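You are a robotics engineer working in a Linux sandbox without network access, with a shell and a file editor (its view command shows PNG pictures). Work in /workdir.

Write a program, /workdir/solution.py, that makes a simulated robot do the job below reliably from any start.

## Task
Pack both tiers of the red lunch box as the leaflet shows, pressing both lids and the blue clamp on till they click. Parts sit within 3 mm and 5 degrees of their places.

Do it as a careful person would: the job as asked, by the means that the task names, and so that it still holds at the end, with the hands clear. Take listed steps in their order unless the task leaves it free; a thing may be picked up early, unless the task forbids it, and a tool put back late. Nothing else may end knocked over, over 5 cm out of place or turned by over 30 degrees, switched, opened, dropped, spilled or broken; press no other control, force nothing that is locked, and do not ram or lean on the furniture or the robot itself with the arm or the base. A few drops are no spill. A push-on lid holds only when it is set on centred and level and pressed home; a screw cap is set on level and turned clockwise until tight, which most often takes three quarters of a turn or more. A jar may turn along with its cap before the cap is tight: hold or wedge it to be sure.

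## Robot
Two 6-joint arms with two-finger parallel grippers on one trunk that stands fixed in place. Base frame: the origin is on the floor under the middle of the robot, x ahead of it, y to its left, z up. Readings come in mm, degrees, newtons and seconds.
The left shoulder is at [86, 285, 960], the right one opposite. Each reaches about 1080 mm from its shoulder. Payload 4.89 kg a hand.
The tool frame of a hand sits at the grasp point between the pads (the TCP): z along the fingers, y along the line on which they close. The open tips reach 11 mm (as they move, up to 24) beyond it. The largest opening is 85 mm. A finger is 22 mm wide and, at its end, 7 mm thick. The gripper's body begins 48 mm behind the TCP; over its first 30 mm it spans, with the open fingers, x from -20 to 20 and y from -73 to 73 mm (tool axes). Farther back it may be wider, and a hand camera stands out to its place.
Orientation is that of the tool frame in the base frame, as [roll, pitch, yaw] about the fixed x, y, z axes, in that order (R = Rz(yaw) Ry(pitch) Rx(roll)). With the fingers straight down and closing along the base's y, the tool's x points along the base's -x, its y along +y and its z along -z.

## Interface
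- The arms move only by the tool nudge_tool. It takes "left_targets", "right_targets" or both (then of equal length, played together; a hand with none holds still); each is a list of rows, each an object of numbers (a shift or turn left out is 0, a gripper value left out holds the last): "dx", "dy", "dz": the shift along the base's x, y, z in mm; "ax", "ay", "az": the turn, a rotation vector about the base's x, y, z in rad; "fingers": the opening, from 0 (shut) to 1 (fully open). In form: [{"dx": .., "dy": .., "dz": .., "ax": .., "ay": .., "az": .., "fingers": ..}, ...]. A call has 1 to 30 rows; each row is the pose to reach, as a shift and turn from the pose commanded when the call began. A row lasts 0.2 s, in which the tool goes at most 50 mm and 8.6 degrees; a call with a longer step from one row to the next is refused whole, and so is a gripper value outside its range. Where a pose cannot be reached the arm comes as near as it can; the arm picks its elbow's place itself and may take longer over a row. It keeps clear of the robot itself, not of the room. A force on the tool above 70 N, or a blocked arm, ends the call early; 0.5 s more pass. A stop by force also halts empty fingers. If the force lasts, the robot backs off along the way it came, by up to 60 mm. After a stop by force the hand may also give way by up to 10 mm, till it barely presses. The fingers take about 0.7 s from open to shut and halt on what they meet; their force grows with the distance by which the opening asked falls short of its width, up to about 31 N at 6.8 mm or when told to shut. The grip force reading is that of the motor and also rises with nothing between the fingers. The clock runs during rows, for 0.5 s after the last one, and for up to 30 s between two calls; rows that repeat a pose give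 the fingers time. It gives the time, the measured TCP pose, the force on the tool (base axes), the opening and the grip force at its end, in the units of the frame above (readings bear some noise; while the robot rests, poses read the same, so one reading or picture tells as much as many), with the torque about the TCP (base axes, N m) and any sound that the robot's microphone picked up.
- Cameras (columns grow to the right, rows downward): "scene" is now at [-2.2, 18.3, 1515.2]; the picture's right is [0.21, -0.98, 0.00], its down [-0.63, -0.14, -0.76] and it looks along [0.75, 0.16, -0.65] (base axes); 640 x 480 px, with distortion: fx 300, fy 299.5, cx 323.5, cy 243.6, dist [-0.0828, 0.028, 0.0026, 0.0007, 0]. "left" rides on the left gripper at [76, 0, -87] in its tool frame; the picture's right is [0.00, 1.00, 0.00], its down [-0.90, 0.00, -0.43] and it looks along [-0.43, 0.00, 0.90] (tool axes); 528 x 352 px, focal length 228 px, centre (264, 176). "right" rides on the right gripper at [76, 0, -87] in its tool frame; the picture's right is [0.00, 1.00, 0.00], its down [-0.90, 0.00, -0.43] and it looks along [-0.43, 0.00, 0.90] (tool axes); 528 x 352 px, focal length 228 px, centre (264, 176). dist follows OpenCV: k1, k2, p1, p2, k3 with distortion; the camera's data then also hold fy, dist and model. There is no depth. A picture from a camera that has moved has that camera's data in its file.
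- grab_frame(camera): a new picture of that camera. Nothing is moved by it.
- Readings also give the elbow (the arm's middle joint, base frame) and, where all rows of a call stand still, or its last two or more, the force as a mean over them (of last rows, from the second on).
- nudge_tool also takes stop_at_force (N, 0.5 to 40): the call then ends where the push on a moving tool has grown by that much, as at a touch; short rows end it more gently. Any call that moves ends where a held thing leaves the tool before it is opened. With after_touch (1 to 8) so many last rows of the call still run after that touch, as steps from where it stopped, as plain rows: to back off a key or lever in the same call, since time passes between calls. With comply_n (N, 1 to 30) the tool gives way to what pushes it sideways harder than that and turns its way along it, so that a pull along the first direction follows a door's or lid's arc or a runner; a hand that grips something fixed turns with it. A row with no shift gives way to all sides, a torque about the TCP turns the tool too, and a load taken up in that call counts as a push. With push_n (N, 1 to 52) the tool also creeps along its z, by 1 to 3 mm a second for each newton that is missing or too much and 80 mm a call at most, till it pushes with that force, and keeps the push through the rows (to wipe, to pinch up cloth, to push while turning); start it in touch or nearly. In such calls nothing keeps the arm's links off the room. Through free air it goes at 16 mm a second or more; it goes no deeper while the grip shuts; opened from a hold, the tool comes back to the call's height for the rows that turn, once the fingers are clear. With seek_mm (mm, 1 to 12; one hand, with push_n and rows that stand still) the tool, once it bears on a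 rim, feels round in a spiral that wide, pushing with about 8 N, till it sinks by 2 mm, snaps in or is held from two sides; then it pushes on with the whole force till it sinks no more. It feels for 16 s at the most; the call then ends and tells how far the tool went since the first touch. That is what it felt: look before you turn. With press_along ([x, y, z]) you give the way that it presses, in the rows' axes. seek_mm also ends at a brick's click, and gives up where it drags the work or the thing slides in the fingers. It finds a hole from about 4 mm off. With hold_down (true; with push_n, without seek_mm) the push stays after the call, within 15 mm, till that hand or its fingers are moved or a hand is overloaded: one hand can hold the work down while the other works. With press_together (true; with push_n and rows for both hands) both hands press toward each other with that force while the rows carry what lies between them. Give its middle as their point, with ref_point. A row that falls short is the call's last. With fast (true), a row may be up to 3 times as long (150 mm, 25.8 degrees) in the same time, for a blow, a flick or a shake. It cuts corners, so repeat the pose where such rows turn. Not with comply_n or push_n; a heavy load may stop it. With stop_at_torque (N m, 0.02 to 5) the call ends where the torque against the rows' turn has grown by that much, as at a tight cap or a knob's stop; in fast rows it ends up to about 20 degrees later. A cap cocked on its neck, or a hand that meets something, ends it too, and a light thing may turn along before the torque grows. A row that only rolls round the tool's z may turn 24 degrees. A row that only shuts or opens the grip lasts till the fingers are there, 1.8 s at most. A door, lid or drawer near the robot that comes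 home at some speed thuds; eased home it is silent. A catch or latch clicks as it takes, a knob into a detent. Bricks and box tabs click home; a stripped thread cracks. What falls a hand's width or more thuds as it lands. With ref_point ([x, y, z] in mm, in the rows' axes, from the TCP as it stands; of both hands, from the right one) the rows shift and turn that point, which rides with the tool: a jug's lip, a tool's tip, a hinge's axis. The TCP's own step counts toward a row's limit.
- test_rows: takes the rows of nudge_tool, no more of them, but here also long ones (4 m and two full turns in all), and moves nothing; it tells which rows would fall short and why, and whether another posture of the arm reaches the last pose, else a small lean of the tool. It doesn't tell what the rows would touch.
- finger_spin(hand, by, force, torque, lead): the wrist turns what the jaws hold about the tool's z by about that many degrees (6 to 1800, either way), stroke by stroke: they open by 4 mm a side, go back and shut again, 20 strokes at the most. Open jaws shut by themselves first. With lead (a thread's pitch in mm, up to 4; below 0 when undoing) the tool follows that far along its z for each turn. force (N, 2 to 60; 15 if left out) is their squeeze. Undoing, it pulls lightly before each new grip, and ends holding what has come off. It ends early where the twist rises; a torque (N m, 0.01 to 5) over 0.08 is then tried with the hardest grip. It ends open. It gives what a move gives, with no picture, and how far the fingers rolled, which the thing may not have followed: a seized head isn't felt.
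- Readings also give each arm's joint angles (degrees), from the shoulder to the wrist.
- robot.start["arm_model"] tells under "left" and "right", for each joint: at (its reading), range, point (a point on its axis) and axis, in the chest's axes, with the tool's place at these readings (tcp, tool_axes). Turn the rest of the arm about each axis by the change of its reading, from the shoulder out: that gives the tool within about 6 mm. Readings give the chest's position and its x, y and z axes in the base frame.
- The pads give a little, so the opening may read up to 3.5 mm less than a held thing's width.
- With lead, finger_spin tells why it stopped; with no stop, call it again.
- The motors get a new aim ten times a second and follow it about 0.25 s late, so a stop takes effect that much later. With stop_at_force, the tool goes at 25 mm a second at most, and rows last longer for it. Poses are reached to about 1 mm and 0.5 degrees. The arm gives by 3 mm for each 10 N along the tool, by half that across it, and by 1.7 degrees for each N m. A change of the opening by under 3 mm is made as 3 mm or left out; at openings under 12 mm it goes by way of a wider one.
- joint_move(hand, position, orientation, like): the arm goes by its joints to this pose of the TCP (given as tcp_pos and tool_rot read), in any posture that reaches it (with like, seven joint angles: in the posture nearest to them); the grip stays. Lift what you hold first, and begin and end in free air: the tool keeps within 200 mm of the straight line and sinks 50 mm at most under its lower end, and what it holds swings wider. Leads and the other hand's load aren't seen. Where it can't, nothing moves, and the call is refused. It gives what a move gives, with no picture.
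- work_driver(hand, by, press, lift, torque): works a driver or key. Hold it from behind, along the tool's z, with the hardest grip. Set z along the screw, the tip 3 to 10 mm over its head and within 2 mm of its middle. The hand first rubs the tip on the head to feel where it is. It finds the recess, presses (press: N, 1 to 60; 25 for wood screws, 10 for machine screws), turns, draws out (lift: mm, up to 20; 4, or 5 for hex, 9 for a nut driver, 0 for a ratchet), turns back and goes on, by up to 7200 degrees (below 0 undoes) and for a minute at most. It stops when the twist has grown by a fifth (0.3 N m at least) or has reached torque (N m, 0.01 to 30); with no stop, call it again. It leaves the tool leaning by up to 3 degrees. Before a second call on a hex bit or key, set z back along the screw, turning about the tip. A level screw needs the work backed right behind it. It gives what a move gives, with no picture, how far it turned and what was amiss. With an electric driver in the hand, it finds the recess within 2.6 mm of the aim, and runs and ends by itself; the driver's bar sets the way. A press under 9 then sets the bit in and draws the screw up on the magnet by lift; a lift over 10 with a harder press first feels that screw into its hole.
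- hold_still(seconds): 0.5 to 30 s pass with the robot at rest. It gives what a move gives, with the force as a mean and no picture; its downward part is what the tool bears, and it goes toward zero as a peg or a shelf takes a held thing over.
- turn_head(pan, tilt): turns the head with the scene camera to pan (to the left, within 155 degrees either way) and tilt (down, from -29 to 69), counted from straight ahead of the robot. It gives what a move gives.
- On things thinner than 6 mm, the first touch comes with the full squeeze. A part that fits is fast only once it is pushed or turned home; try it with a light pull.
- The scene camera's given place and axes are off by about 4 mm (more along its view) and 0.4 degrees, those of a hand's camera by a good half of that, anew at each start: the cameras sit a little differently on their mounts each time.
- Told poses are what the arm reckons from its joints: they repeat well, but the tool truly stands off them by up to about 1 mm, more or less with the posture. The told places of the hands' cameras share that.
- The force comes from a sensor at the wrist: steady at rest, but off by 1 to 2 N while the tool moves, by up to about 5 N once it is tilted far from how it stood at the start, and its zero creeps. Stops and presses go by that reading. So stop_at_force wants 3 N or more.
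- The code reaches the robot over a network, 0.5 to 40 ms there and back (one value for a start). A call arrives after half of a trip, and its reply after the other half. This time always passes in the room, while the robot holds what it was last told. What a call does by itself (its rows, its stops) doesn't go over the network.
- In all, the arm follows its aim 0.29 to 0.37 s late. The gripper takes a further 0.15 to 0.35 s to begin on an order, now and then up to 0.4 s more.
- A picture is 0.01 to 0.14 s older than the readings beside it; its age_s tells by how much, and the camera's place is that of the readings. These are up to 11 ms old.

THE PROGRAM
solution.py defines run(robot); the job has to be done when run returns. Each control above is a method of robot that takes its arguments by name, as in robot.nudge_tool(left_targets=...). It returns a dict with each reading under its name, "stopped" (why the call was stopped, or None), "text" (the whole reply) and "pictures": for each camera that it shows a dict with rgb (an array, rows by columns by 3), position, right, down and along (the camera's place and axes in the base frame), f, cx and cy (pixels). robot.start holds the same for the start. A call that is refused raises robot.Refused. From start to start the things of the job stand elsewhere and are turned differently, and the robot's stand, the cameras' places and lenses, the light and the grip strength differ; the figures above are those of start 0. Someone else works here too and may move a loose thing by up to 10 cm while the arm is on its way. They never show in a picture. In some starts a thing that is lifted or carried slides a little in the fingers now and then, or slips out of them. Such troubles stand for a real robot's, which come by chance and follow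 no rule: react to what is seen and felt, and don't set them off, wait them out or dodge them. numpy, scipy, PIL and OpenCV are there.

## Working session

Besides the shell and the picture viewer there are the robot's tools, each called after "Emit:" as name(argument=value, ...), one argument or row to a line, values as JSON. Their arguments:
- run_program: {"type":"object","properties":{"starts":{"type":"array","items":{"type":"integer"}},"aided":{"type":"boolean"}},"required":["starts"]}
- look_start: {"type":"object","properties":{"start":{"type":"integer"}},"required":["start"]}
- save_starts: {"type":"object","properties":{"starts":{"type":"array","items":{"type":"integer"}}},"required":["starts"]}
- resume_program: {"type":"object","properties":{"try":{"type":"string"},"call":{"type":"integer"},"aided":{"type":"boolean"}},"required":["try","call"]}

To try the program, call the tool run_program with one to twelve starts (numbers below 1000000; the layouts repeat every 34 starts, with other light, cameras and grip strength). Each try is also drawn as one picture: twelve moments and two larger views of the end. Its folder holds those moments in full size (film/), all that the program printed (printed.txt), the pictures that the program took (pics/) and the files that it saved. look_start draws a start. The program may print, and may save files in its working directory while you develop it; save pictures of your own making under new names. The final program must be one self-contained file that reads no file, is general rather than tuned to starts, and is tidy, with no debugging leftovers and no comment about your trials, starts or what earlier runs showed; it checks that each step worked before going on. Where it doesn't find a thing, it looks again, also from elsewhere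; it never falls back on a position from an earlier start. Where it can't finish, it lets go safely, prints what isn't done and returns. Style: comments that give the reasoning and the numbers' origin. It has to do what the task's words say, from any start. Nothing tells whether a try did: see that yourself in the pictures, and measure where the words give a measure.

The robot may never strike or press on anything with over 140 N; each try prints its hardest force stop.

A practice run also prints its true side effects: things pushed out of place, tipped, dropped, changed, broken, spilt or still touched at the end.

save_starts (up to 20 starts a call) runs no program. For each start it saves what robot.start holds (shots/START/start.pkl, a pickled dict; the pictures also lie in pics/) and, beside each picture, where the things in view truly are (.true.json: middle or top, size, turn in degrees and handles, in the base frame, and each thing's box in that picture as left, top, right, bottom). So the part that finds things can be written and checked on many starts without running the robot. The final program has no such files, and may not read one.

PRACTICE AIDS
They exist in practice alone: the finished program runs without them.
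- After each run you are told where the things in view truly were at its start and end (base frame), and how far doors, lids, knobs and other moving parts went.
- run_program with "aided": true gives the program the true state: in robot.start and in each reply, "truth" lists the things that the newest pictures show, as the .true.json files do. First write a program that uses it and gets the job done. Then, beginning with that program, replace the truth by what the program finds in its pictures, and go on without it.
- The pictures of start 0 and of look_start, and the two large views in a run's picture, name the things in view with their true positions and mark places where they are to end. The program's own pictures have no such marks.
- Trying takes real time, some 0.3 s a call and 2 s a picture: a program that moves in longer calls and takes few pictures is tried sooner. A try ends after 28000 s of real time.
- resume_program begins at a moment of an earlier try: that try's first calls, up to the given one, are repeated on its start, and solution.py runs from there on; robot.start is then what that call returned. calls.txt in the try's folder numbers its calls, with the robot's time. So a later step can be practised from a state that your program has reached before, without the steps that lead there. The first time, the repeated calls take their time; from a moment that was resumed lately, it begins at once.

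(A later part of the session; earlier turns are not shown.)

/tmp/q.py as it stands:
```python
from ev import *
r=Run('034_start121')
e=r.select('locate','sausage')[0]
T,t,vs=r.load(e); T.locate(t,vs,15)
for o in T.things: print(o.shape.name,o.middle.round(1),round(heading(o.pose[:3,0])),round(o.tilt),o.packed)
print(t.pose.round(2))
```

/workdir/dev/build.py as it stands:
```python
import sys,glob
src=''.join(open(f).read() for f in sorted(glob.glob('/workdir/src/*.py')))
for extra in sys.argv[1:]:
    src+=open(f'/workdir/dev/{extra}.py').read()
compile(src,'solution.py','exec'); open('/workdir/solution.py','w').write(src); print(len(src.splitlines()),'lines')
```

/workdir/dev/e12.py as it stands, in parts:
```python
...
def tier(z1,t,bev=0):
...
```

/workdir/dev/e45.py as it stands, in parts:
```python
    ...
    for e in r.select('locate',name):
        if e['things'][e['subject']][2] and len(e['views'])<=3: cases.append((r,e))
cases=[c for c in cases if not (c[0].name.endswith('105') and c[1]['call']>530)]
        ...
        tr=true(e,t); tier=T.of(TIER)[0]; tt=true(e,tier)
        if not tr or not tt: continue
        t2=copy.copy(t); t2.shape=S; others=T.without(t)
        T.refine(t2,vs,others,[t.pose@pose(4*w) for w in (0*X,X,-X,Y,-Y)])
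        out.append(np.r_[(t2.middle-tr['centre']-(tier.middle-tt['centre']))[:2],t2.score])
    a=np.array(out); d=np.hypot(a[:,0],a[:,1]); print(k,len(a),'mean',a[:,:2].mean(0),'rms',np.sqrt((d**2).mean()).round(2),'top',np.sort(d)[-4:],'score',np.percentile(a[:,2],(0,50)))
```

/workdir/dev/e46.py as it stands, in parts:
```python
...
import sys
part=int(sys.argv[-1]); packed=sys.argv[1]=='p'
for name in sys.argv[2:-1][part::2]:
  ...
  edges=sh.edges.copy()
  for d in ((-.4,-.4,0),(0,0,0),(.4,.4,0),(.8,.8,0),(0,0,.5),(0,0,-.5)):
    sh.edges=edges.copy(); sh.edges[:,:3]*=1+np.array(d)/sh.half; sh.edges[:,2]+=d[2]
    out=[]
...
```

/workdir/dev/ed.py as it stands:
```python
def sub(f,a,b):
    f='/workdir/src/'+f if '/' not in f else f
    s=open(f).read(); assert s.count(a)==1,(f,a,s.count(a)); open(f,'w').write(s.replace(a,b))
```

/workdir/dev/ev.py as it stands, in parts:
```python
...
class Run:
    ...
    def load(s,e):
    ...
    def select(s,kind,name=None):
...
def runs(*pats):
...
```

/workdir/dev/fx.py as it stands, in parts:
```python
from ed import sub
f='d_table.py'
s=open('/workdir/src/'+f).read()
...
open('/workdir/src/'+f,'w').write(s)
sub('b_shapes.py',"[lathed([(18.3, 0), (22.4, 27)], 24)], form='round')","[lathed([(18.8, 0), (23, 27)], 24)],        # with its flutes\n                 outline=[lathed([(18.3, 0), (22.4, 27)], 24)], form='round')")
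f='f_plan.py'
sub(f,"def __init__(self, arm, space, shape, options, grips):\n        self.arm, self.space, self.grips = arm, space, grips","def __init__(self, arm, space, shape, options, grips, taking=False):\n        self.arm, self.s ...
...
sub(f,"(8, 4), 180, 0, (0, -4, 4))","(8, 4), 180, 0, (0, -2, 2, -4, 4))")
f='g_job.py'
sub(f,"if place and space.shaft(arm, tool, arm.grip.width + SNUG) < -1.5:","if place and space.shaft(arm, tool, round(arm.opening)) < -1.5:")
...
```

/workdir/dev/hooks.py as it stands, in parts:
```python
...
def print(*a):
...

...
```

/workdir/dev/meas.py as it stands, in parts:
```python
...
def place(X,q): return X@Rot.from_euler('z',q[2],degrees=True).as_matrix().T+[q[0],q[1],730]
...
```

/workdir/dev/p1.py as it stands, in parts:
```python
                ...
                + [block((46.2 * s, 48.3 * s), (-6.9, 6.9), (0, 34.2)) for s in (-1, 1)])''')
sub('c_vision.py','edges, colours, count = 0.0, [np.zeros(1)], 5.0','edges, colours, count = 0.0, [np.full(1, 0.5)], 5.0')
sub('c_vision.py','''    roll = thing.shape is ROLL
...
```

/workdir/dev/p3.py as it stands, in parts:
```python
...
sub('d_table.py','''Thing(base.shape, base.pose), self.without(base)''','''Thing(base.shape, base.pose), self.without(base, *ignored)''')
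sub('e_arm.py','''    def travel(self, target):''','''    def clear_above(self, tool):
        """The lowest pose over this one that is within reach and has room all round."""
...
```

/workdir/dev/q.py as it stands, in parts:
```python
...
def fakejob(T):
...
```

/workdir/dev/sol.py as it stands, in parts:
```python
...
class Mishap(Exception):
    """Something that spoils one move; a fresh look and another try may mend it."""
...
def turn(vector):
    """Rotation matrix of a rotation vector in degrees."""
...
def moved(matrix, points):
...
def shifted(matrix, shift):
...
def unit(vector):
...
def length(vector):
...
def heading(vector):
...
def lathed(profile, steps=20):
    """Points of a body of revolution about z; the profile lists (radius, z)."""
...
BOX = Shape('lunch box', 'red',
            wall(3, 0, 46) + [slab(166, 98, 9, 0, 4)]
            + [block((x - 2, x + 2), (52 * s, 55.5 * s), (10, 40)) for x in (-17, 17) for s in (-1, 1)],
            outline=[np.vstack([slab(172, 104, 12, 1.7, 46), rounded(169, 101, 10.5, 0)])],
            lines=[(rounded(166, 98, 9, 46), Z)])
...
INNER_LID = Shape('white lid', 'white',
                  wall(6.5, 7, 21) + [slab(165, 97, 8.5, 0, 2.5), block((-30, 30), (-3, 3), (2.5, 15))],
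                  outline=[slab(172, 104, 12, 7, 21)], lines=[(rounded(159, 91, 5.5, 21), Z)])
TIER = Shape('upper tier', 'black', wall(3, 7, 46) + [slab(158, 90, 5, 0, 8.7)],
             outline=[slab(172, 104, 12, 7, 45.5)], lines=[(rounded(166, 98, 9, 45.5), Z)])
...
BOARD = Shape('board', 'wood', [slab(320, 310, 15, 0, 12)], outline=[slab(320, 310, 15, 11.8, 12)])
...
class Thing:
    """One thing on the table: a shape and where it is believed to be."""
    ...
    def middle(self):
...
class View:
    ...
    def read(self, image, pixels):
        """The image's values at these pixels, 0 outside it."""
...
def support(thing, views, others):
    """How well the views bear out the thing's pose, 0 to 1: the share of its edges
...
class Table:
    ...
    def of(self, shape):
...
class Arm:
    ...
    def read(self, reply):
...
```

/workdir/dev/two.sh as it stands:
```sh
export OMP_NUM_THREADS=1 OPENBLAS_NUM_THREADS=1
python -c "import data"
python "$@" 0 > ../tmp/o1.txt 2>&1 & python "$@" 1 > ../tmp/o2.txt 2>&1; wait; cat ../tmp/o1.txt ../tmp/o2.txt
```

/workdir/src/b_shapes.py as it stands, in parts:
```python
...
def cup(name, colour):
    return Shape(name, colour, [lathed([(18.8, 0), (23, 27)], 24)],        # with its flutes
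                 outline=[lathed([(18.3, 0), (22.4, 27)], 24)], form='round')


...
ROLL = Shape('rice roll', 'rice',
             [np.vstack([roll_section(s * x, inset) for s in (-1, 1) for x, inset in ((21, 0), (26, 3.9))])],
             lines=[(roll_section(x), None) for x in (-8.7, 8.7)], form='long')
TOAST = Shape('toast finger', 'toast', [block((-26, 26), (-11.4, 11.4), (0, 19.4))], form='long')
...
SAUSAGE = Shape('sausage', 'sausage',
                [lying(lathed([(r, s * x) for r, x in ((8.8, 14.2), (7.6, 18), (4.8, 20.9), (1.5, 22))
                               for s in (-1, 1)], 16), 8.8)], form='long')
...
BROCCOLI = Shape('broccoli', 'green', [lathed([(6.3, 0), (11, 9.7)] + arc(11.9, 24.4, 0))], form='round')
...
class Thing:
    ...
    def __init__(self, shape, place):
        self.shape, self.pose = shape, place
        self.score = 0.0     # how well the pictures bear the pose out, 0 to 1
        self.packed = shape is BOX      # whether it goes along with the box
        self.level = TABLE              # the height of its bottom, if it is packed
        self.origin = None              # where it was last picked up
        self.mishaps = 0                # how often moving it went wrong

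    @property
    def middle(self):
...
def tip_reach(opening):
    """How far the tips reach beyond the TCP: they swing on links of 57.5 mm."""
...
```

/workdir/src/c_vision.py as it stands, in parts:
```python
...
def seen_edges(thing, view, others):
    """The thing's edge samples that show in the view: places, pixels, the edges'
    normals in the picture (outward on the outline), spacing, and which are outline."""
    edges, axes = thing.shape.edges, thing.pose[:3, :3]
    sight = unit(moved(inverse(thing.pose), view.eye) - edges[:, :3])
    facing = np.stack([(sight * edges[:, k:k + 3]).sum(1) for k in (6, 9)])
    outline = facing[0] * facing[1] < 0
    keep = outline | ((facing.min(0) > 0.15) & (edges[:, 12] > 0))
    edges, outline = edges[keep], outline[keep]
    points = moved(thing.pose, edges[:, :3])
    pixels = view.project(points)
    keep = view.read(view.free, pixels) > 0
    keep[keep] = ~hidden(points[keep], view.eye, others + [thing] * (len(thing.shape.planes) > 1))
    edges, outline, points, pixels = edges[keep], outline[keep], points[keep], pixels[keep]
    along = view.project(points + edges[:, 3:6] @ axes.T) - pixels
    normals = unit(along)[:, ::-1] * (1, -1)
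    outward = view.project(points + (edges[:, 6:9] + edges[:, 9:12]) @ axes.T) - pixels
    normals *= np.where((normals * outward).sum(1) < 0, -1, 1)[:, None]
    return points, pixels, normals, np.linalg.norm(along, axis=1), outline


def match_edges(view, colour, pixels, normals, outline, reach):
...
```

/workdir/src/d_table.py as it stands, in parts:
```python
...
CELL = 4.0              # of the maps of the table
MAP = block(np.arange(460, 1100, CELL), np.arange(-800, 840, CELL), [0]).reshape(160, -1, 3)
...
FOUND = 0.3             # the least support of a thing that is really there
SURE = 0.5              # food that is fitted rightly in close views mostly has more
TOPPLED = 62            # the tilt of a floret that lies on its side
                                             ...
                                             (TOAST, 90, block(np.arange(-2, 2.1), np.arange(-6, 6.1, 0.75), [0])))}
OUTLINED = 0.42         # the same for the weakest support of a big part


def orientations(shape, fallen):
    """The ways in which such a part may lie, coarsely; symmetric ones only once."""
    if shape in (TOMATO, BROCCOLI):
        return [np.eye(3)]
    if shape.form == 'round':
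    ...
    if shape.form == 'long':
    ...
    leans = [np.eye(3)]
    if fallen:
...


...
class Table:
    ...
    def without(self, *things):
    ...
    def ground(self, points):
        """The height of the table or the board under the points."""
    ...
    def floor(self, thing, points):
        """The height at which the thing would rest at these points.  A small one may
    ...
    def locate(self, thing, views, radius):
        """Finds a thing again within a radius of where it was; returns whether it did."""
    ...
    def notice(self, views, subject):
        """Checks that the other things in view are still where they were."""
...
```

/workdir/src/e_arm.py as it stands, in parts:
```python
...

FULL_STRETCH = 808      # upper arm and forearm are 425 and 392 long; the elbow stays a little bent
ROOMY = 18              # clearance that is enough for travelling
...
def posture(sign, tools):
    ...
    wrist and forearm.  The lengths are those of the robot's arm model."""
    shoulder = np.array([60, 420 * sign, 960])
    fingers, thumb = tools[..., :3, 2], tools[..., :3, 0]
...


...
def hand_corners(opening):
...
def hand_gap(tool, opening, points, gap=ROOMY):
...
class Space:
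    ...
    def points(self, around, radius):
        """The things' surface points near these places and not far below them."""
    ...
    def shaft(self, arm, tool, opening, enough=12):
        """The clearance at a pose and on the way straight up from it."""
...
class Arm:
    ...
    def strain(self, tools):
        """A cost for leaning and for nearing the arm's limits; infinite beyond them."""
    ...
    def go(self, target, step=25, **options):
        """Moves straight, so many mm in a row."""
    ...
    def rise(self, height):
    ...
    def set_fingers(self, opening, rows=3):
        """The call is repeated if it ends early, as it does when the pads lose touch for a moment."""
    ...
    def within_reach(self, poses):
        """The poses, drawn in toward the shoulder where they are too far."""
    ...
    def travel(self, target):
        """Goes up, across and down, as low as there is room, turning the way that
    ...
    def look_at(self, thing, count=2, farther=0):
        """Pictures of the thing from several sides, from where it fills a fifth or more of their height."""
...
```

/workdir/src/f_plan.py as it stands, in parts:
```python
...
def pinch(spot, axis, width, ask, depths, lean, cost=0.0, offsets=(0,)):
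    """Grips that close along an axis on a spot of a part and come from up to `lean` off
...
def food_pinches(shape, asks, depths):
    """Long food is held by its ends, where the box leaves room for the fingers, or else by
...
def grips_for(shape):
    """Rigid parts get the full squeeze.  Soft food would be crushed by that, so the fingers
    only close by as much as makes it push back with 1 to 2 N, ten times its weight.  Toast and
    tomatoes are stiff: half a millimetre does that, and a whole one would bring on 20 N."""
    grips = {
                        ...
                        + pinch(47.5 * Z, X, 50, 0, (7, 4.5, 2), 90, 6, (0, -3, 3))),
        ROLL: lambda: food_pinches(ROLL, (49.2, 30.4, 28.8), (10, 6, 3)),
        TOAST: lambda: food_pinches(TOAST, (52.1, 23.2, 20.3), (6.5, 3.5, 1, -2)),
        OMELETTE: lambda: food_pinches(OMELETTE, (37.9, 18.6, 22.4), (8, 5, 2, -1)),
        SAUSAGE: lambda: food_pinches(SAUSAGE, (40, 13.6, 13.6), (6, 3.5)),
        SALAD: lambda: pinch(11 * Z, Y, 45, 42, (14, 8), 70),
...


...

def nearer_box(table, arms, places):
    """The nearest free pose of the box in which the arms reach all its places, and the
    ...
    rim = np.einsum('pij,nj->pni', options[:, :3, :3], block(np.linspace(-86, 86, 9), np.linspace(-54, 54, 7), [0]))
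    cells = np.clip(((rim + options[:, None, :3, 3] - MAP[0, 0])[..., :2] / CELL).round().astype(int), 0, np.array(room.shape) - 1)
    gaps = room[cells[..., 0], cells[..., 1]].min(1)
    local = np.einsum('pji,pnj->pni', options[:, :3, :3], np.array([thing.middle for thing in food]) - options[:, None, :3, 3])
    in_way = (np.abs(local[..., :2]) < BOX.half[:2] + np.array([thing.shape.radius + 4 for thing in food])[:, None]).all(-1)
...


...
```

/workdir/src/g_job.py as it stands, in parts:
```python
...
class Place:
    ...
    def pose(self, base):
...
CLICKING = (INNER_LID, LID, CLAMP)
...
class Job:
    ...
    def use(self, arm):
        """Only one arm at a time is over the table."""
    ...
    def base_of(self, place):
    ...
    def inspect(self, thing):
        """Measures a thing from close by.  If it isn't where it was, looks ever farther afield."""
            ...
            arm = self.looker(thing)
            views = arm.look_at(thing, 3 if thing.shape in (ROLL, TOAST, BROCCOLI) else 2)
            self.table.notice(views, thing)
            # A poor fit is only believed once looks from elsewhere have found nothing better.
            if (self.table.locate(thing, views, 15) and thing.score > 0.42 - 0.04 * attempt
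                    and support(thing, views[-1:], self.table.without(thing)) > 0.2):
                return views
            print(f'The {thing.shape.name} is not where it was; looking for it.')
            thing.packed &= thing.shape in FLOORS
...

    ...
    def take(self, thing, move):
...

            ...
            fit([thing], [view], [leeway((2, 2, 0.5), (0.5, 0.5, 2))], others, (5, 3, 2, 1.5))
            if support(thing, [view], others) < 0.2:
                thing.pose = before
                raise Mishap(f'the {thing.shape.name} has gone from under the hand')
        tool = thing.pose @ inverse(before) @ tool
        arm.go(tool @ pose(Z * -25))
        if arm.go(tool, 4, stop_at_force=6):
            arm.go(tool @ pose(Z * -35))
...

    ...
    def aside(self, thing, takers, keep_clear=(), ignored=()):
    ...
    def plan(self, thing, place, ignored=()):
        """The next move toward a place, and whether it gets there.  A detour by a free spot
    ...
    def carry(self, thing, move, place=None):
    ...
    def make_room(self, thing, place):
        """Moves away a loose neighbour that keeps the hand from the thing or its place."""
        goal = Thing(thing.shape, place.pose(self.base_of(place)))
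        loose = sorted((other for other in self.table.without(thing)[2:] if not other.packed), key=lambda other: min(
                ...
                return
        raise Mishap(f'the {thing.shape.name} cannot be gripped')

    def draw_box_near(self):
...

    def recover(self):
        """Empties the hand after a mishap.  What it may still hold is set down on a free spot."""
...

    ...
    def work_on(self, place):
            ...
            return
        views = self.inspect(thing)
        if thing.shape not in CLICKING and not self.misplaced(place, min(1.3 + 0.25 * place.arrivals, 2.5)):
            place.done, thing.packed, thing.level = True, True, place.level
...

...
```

```bash
cd /workdir/dev; python - <<'E'
s=open('e46.py').read()
s=s.replace("for d in ((-.4,-.4,0),(0,0,0),(.4,.4,0),(.8,.8,0),(0,0,.5),(0,0,-.5)):","for d in (0,.4,.7,1.0,1.3):")
s=s.replace("sh.edges=edges.copy(); sh.edges[:,:3]*=1+np.array(d)/sh.half; sh.edges[:,2]+=d[2]","H[0]=d")
s=s.replace("part=int","""H=[0]; old=sol.match_edges
def me(view,colour,pixels,normals,outline,reach):
    return old(view,colour,pixels+H[0]*normals*outline[:,None],normals,outline,reach)
sol.match_edges=me
part=int""")
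open('e47.py','w').write(s)
E
time timeout 560 bash two.sh e47.py p "stew cup" "salad cup" sausage tomato "omelette slice" "rice roll"
```

```text
stew cup 0 23 rms 1.34 top [2.16 2.38 2.53] score [0.5  0.63]
stew cup 0.4 23 rms 1.0 top [1.41 1.55 2.59] score [0.47 0.64]
stew cup 0.7 23 rms 1.01 top [1.22 1.82 2.64] score [0.55 0.67]
stew cup 1.0 23 rms 1.02 top [1.13 1.98 2.71] score [0.58 0.66]
stew cup 1.3 23 rms 1.01 top [1.21 1.29 2.82] score [0.56 0.63]
sausage 0 40 rms 0.7 top [1.22 1.29 1.5 ] score [0.43 0.62]
sausage 0.4 40 rms 0.64 top [0.99 1.08 1.09] score [0.49 0.75]
sausage 0.7 40 rms 0.65 top [1.01 1.08 1.35] score [0.54 0.77]
sausage 1.0 40 rms 0.68 top [1.08 1.11 1.51] score [0.48 0.66]
sausage 1.3 40 rms 0.82 top [1.31 1.41 1.59] score [0.41 0.59]
omelette 0 43 rms 0.72 top [1.12 1.22 1.53] score [0.61 0.77]
omelette 0.4 43 rms 0.79 top [1.44 1.47 1.9 ] score [0.65 0.79]
omelette 0.7 43 rms 0.86 top [1.64 2.05 2.22] score [0.57 0.73]
omelette 1.0 43 rms 1.29 top [2.45 2.95 4.29] score [0.49 0.65]
omelette 1.3 43 rms 1.49 top [3.13 3.22 4.48] score [0.46 0.58]
salad cu 0 24 rms 0.78 top [1.21 1.3  1.45] score [0.51 0.61]
salad cu 0.4 24 rms 0.69 top [1.   1.2  1.21] score [0.53 0.68]
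salad cu 0.7 24 rms 0.7 top [1.16 1.17 1.4 ] score [0.57 0.71]
salad cu 1.0 24 rms 0.68 top [1.07 1.1  1.42] score [0.61 0.66]
salad cu 1.3 24 rms 0.69 top [0.97 1.06 1.33] score [0.53 0.61]
tomato 0 38 rms 0.77 top [1.37 1.51 1.72] score [0.48 0.62]
tomato 0.4 38 rms 0.7 top [1.09 1.14 1.68] score [0.54 0.67]
tomato 0.7 38 rms 0.68 top [1.08 1.1  1.42] score [0.51 0.65]
tomato 1.0 38 rms 0.78 top [1.23 1.29 1.46] score [0.45 0.57]
tomato 1.3 38 rms 1.14 top [1.87 2.17 2.6 ] score [0.42 0.53]
rice rol 0 44 rms 0.7 top [1.2  1.25 2.1 ] score [0.44 0.61]
rice rol 0.4 44 rms 0.62 top [0.9  1.15 1.94] score [0.48 0.67]
rice rol 0.7 44 rms 0.6 top [0.86 1.1  1.81] score [0.52 0.65]
rice rol 1.0 44 rms 0.59 top [0.9  1.17 1.68] score [0.52 0.61]
rice rol 1.3 44 rms 0.63 top [1.03 1.21 1.65] score [0.49 0.58]
real	1m38.937s
user	2m57.762s
sys	0m1.430s
```

```bash
cd /workdir/dev; cat > /tmp/p.py <<'E'
from ed import sub
sub('c_vision.py', """    normals *= np.where((normals * outward).sum(1) < 0, -1, 1)[:, None]
""", """    normals *= np.where((normals * outward).sum(1) < 0, -1, 1)[:, None]
    if thing.packed and thing.shape.form != 'flat':
        pixels += 0.5 * normals * outline[:, None]      # in the dark of the box, blur makes food look larger
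""")
E
cp /tmp/p.py p.py; python p.py; python - <<'E'
s=open('e45.py').read()
import re
s=re.sub(r"V=\{.*\n","V={'now':((22.4,27),[]),'r22.7':((22.7,27),[]),'r22.7 b18':((22.7,27),[],18),'r23 b18':((23,27),[],18)}\n",s)
open('e45.py','w').write(s)
s=s.replace("if e['things'][e['subject']][2] and","if not e['things'][e['subject']][2] and").replace("-(tier.middle-tt['centre'])","").replace("if not tr or not tt: continue","if not tr or length(t.middle-tr['centre'])>4: continue")
open('e48.py','w').write(s)
E
python -c "import data"; export OMP_NUM_THREADS=1; for e in e45 e48; do python $e.py "stew cup" > ../tmp/o1.txt & python $e.py "salad cup" > ../tmp/o2.txt; wait; cat ../tmp/o1.txt ../tmp/o2.txt; done
```

```text
now 23 mean [ 0.02 -0.21] rms 1.01 top [1.13 1.36 1.67 2.67] score [0.49 0.65]
r22.7 23 mean [-0.01 -0.06] rms 0.76 top [0.96 1.01 1.04 1.9 ] score [0.56 0.72]
r22.7 b18 23 mean [-0.03  0.01] rms 0.75 top [0.92 1.05 1.06 1.69] score [0.56 0.75]
r23 b18 23 mean [0.02 0.01] rms 0.73 top [0.95 0.98 1.   1.77] score [0.67 0.77]
now 28 mean [-0.06  0.26] rms 2.75 top [ 1.2   5.1   6.92 11.24] score [0.26 0.66]
r22.7 28 mean [-0.01  0.19] rms 2.89 top [ 1.15  1.28  9.96 11.07] score [0.26 0.75]
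r22.7 b18 28 mean [0.16 0.02] rms 2.61 top [ 1.2   5.28  5.67 10.94] score [0.26 0.78]
r23 b18 28 mean [0.14 0.08] rms 2.59 top [ 1.3   5.33  5.49 10.82] score [0.28 0.77]
now 21 mean [ 0.41 -0.29] rms 0.95 top [1.35 1.44 1.48 1.49] score [0.42 0.68]
r22.7 21 mean [ 0.34 -0.3 ] rms 0.86 top [1.26 1.29 1.36 1.64] score [0.48 0.64]
r22.7 b18 21 mean [ 0.22 -0.27] rms 0.81 top [1.19 1.21 1.27 1.49] score [0.48 0.69]
r23 b18 21 mean [ 0.21 -0.24] rms 0.78 top [1.01 1.24 1.46 1.56] score [0.51 0.62]
now 20 mean [ 0.27 -0.23] rms 1.13 top [1.19 1.59 1.78 3.14] score [0.25 0.7 ]
r22.7 20 mean [ 0.06 -0.32] rms 1.69 top [1.28 1.53 1.56 6.53] score [0.28 0.64]
r22.7 b18 20 mean [-0.05 -0.26] rms 1.67 top [1.16 1.4  1.52 6.57] score [0.29 0.68]
r23 b18 20 mean [-0.06 -0.2 ] rms 1.68 top [1.18 1.33 1.34 6.64] score [0.29 0.61]
```

```bash
cd /workdir/dev; cat > p.py <<'E'
from ed import sub
sub('b_shapes.py', "outline=[lathed([(18.3, 0), (22.4, 27)], 24)]", "outline=[lathed([(18, 0), (22.8, 27)], 24)]")
sub('d_table.py', '''OUTLINED = 0.42         # the same for the weakest support of a big part
''', '')
sub('d_table.py', '''SURE = 0.5 ''', '''OUTLINED = 0.42         # the same for the weakest support of a big part
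SURE = 0.5 ''')
sub('d_table.py', '''def orientations(shape, fallen):''', '''def on_map(values, points):
    """A map's values at these points."""
    cells = np.clip(((points - MAP[0, 0])[..., :2] / CELL).round().astype(int), 0, np.array(values.shape) - 1)
    return values[cells[..., 0], cells[..., 1]]


def orientations(shape, fallen):''')
sub('f_plan.py', '''    cells = np.clip(((rim + options[:, None, :3, 3] - MAP[0, 0])[..., :2] / CELL).round().astype(int), 0, np.array(room.shape) - 1)
    gaps = room[cells[..., 0], cells[..., 1]].min(1)
''', '''    gaps = on_map(room, rim + options[:, None, :3, 3]).min(1)
''')
sub('f_plan.py', "(49.2, 30.4, 28.8)", "(49.2, 31.2, 29.6)")
sub('f_plan.py', "(37.9, 18.6, 22.4)", "(37.9, 19.9, 23.9)")
sub('f_plan.py', '''    only close by as much as makes it push back with 1 to 2 N, ten times its weight.  Toast and
    tomatoes are stiff: half a millimetre does that, and a whole one would bring on 20 N."""''',
'''    only close by as much as makes it push back with about 1 N, several times its weight.  Where
    it is stiff or thin they start at its very width: a millimetre under that brings on 20 N."""''')
sub('f_plan.py', '''        SAUSAGE: lambda: food_pinches(SAUSAGE, (40, 13.6, 13.6), (6, 3.5)),''',
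'''        SAUSAGE: lambda: (food_pinches(SAUSAGE, (40, 13.6, 13.6), (6, 3.5))
                          + pinch(0 * Z, Y, 17.6, 13.6, (1,), 30, 6, (0, -9, 9))),''')
sub('f_plan.py', '''def nearer_box(''', '''def shoves(table, arms, thing):
    """Ways to push a small part 50 mm along with shut fingers, those toward most room first.
    Each is an arm, the tool's pose behind the part, and the direction."""
    room, space = table.room(table.without(thing, table.board)), table.space(thing, thing.pose)
    spine = moved(thing.pose, np.outer((-0.7, 0, 0.7), X * thing.shape.half[0]))
    cloud, level = thing.cloud().astype(np.float32), table.ground(thing.middle)
    for way in sorted((turn(Z * a) @ X for a in range(0, 360, 30)), key=lambda way: -on_map(room, thing.middle + 50 * way)):
        track = on_map(room, spine + np.arange(0, 61, 10)[:, None, None] * way)
        if (track < np.minimum(track[0] - 2, 10)).any():
            continue
        behind = thing.middle + way * (((cloud - thing.middle) @ way).min() - 16)
        for lean, arm, yaw in itertools.product((0, 15, 30), arms, range(0, 360, 90)):
            outward = unit((behind - arm.shoulder) * (1, 1, 0))
            axes = turn(np.cross(outward, Z) * lean) @ turn(Z * (heading(way) + yaw)) @ turn(Y * 180)
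            tool = pose(behind - axes[:, 2] * tip_reach(0), axes)
            tool[2, 3] += level + 3 - moved(tool, hand_corners(0))[:, 2].min()
            path = np.array([shifted(tool, way * step) for step in range(0, 61, 15)])
            if (np.isfinite(arm.strain(path)).all() and hand_gap(tool, 0, cloud) > 2
                    and all(space.shaft(arm, pushing, 0) > 2 for pushing in path)):
                yield arm, tool, way
                break


def nearer_box(''')
sub('e_arm.py', '''FULL_STRETCH = 808 ''', '''SHOULDER = np.array([60, 420, 960])     # the left one's first joint
FULL_STRETCH = 808 ''')
sub('e_arm.py', "shoulder = np.array([60, 420 * sign, 960])", "shoulder = SHOULDER * (1, sign, 1)")
sub('f_plan.py', "behind - arm.shoulder", "behind - SHOULDER * (1, arm.sign, 1)")
sub('g_job.py', '''        """Moves away a loose neighbour that keeps the hand from the thing or its place."""''',
'''        """Moves away a loose neighbour that keeps the hand from the thing or its place.
        If that is no help, the thing itself is pushed into the open."""''')
sub('g_job.py', '''        raise Mishap(f'the {thing.shape.name} cannot be gripped')
''', '''        on_table = thing.shape.radius < 60 and self.table.floor(thing, thing.middle) == self.table.ground(thing.middle)
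        options = list(shoves(self.table, self.arms, thing)) if on_table and not self.aside(thing, self.arms) else []
        if not options:
            place.arrivals += thing.packed      # a slight error may have to stay
            raise Mishap(f'the {thing.shape.name} cannot be gripped')
        self.shove(thing, *next((option for option in options if self.grippable(thing, 50 * option[2])), options[0]))

    def grippable(self, thing, shift):
        """Whether the thing could be picked up if it lay so far from where it does."""
        before, thing.pose = thing.pose, shifted(thing.pose, shift)
        move, thing.pose = self.aside(thing, self.arms), before
        return bool(move)

    def shove(self, thing, arm, tool, way):
        self.use(arm).set_fingers(0)
        arm.travel(arm.within_reach([shifted(tool, Z * 35)])[0])
        if not arm.go(tool, 4, stop_at_force=5):
            arm.go(shifted(tool, 60 * way), 4, stop_at_force=5)
            thing.pose = shifted(thing.pose, way * max((arm.tool - tool)[:3, 3] @ way - 8, 0))
            arm.go(shifted(arm.aim, -5 * way))
        arm.rise(35)
''')
sub('g_job.py', '''            views = arm.look_at(thing, 3 if thing.shape in (ROLL, TOAST, BROCCOLI) else 2)
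            self.table.notice(views, thing)
            # A poor fit is only believed once looks from elsewhere have found nothing better.
            if (self.table.locate(thing, views, 15) and thing.score > 0.42 - 0.04 * attempt
                    and support(thing, views[-1:], self.table.without(thing)) > 0.2):
                return views
''', '''            views = arm.look_at(thing, 3 if attempt or thing.shape in (ROLL, TOAST, BROCCOLI) else 2)
            self.table.notice(views, thing)
            # A poor fit is only believed once looks from elsewhere have found nothing better.  If the
            # last view alone is poor, someone has just moved the thing, or there is glare on it.
            if (self.table.locate(thing, views, 15) and thing.score > 0.42 - 0.04 * attempt
                    and (attempt or support(thing, views[-1:], self.table.without(thing)) > 0.2)):
                return views
''')
sub('g_job.py', '''            if support(thing, [view], others) < 0.2:
                thing.pose = before
                raise Mishap(f'the {thing.shape.name} has gone from under the hand')
''', '''            if support(thing, [view], others) < 0.2:
                thing.pose, thing.unseen = before, not thing.unseen
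                if thing.unseen:        # twice in a row it is rather glare or shade
                    raise Mishap(f'the {thing.shape.name} has gone from under the hand')
        thing.unseen = False
''')
sub('b_shapes.py', '''        self.mishaps = 0                # how often moving it went wrong
''', '''        self.mishaps = 0                # how often moving it went wrong
        self.unseen = False             # whether the last look before gripping it failed
''')
E
python p.py; cat > q2.py <<'E'
from q import *
r=Run('034_start121')
e=r.select('locate','sausage')[0]
T,t,vs=r.load(e); T.locate(t,vs,15)
J=fakejob(T); p=[p for p in J.places if not p.done][0]
print(J.plan(t,p))
t0=time.time()
for arm,tool,way in shoves(T,J.arms,t): print(arm.side,tool[:3,3],tool[:3,2],way,J.grippable(t,50*way),round(time.time()-t0,1))
E
python q2.py | cut -c1-200
```

```text
(None, False)
```

```bash
cd /workdir/dev; cat >> q2.py <<'E'
room=T.room(T.without(t,T.board)); thing=t
spine = moved(thing.pose, np.outer((-0.7, 0, 0.7), X * thing.shape.half[0]))
cloud=t.cloud().astype(np.float32); space=T.space(t,t.pose)
for a in range(0,360,30):
    way=turn(Z*a)@X; track = on_map(room, spine + np.arange(0, 61, 10)[:, None, None] * way); print(a,track.min(1))
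    behind = thing.middle + way * (((cloud - thing.middle) @ way).min() - 16)
    for lean, arm, yaw in itertools.product((15,), J.arms[:1], range(0, 360, 90)):
            outward = unit((behind - SHOULDER*(1,arm.sign,1)) * (1, 1, 0))
            axes = turn(np.cross(outward, Z) * lean) @ turn(Z * (heading(way) + yaw)) @ turn(Y * 180)
            tool = pose(behind - axes[:, 2] * tip_reach(0), axes)
            tool[2, 3] += 730 + 3 - moved(tool, hand_corners(0))[:, 2].min()
            path = np.array([shifted(tool, way * step) for step in range(0, 61, 15)])
            if a in (90,270): print('  ',yaw,tool[:3,2],arm.strain(path),hand_gap(tool,0,cloud),[round(space.shaft(arm,p,0)) for p in path])
E
python q2.py | cut -c1-200; grep -n "^def turn(" -A8 ../src/a_geometry.py;  grep -n "^def shifted(" -A5 ../src/a_geometry.py
```

```text
(None, False)
0 [60. 72. 80. 84. 76. 64. 56.]
30 [60.   68.   80.   88.   82.46 75.89 68.  ]
60 [60.   68.   72.   76.42 81.58 91.21 86.35]
90 [60.   60.   60.13 61.19 64.62 68.   74.4 ]
   0 [ 0.23 -0.11 -0.97] [0.56 0.56 0.56 0.56 0.56] 4.931728363037109 [-14, -14, -15, -14, -7]
   90 [ 0.23 -0.11 -0.97] [1.64 1.66 1.69  inf  inf] 3.2312850952148438 [-4, -5, -5, -3, -3]
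   180 [ 0.23 -0.11 -0.97] [0.56 0.56 0.56 0.56 0.56] 4.931728363037109 [-14, -14, -15, -14, -7]
   270 [ 0.23 -0.11 -0.97] [0.56 0.56 0.56 0.56 0.56] 3.2312850952148438 [-8, -8, -8, -8, -7]
120 [60.   56.   52.   48.66 43.08 43.27 48.17]
150 [60.   52.   44.   36.   28.28 17.89 14.42]
180 [60. 52. 40. 32. 20. 12.  0.]
210 [60. 52. 44. 36. 28. 16.  8.]
240 [60. 56. 52. 48. 40. 36. 32.]
270 [60. 60. 60. 60. 60. 60. 60.]
   0 [ 0.24 -0.1  -0.97] [0.56 0.56 0.56 0.56 0.56] 5.507457733154297 [-9, -16, -16, -15, -14]
   90 [ 0.24 -0.1  -0.97] [0.56 0.56 0.56 0.56 0.56] 3.237060546875 [-8, -8, -7, -8, -8]
   180 [ 0.24 -0.1  -0.97] [0.56 0.56 0.56 0.56 0.56] 5.507457733154297 [-9, -16, -16, -15, -14]
   270 [ 0.24 -0.1  -0.97] [ inf  inf 1.68 1.66 1.64] 3.237060546875 [-3, -4, -5, -5, -4]
300 [60.   68.   72.   76.   80.   83.52 77.67]
330 [60.   68.   80.   85.51 76.94 68.47 60.  ]
42:def turn(vector):
43-    """Rotation matrix of a rotation vector in degrees."""
44-    return cv2.Rodrigues(np.radians(np.asarray(vector, float)))[0]
45-
46-
47-def turn_vector(axes):
48-    return Rotation.from_matrix(axes).as_rotvec(degrees=True)
49-
50-
55:def shifted(matrix, shift):
56-    return pose(matrix[:3, 3] + shift, matrix[:3, :3])
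57-
58-
59-def unit(vector):
60-    return vector / np.maximum(np.linalg.norm(vector, axis=-1, keepdims=True), 1e-9)
```

```bash
cd /workdir/dev; cat > p.py <<'E'
from ed import sub
sub('f_plan.py', "itertools.product((0, 15, 30), arms, range(0, 360, 90))", "itertools.product((0, 5, 10, 20, 30), arms, range(0, 360, 30))")
E
python p.py; head -8 q2.py > q3.py; python q3.py | cut -c1-200
```

```text
(None, False)
left [896.17  22.41 758.17] [ 0.08 -0.04 -1.  ] [0.5  0.87 0.  ] True 0.8
```

```bash
cd /workdir/dev; cat > p.py <<'E'
from ed import sub
sub('g_job.py', '''    def recover(self):''', '''    def hemmed_in(self):
        """The loose parts that the hand can get at now, but not once the tier is on the box."""
        box, things, result = self.table.of(BOX)[0], self.table.things, []
        for thing in things[2:]:
            way = (thing.middle - box.middle) * (1, 1, 0)
            if not thing.packed and thing.shape not in (INNER_LID, TIER) and length(way) < 280:
                self.table.things = things + [Thing(TIER, shifted(box.pose, 57 * Z + 4 * unit(way)))]
                later = self.aside(thing, self.arms)
                self.table.things = things
                if not later and self.aside(thing, self.arms):
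                    result.append(thing)
        return result

    def recover(self):''')
sub('g_job.py', '''        views = self.inspect(thing)
        if thing.shape not in CLICKING''', '''        if place.shape is INNER_LID and place.tries < 6 and (early := self.hemmed_in()):
            self.inspect(early[0])
            self.carry(early[0], self.aside(early[0], self.arms, [Thing(BOARD, self.base_of(place).pose)]))
            return
        views = self.inspect(thing)
        if thing.shape not in CLICKING''')
E
python p.py; cat > q3.py <<'E'
from q import *
for r in runs('031','033','034')[int(sys.argv[-1])::2]:
    ev=r.select('locate','white lid')
    if not ev: continue
    T,t,vs=r.load(ev[0]); J=fakejob(T); t0=time.time(); h=J.hemmed_in()
    if h or time.time()-t0>8:
        print(r.name,[(x.shape.name,x.middle.round()) for x in h],round(time.time()-t0,1))
        for x in h:
            m=J.aside(x,J.arms,[Thing(BOARD,T.of(BOX)[0].pose)]); print('  ',m and (m.cost,m.goal[:3,3]))
E
time bash two.sh q3.py | cut -c1-200
```

```text
034_start121 [('sausage', array([912.,  46., 739.]))] 3.6
   (np.float64(4.167361839221712), array([ 856. , -240. ,  750.8]))
real	0m47.343s
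user	1m16.563s
sys	0m6.961s
```

```bash
cd /workdir/dev; python build.py hooks
```

```text
2512 lines
```

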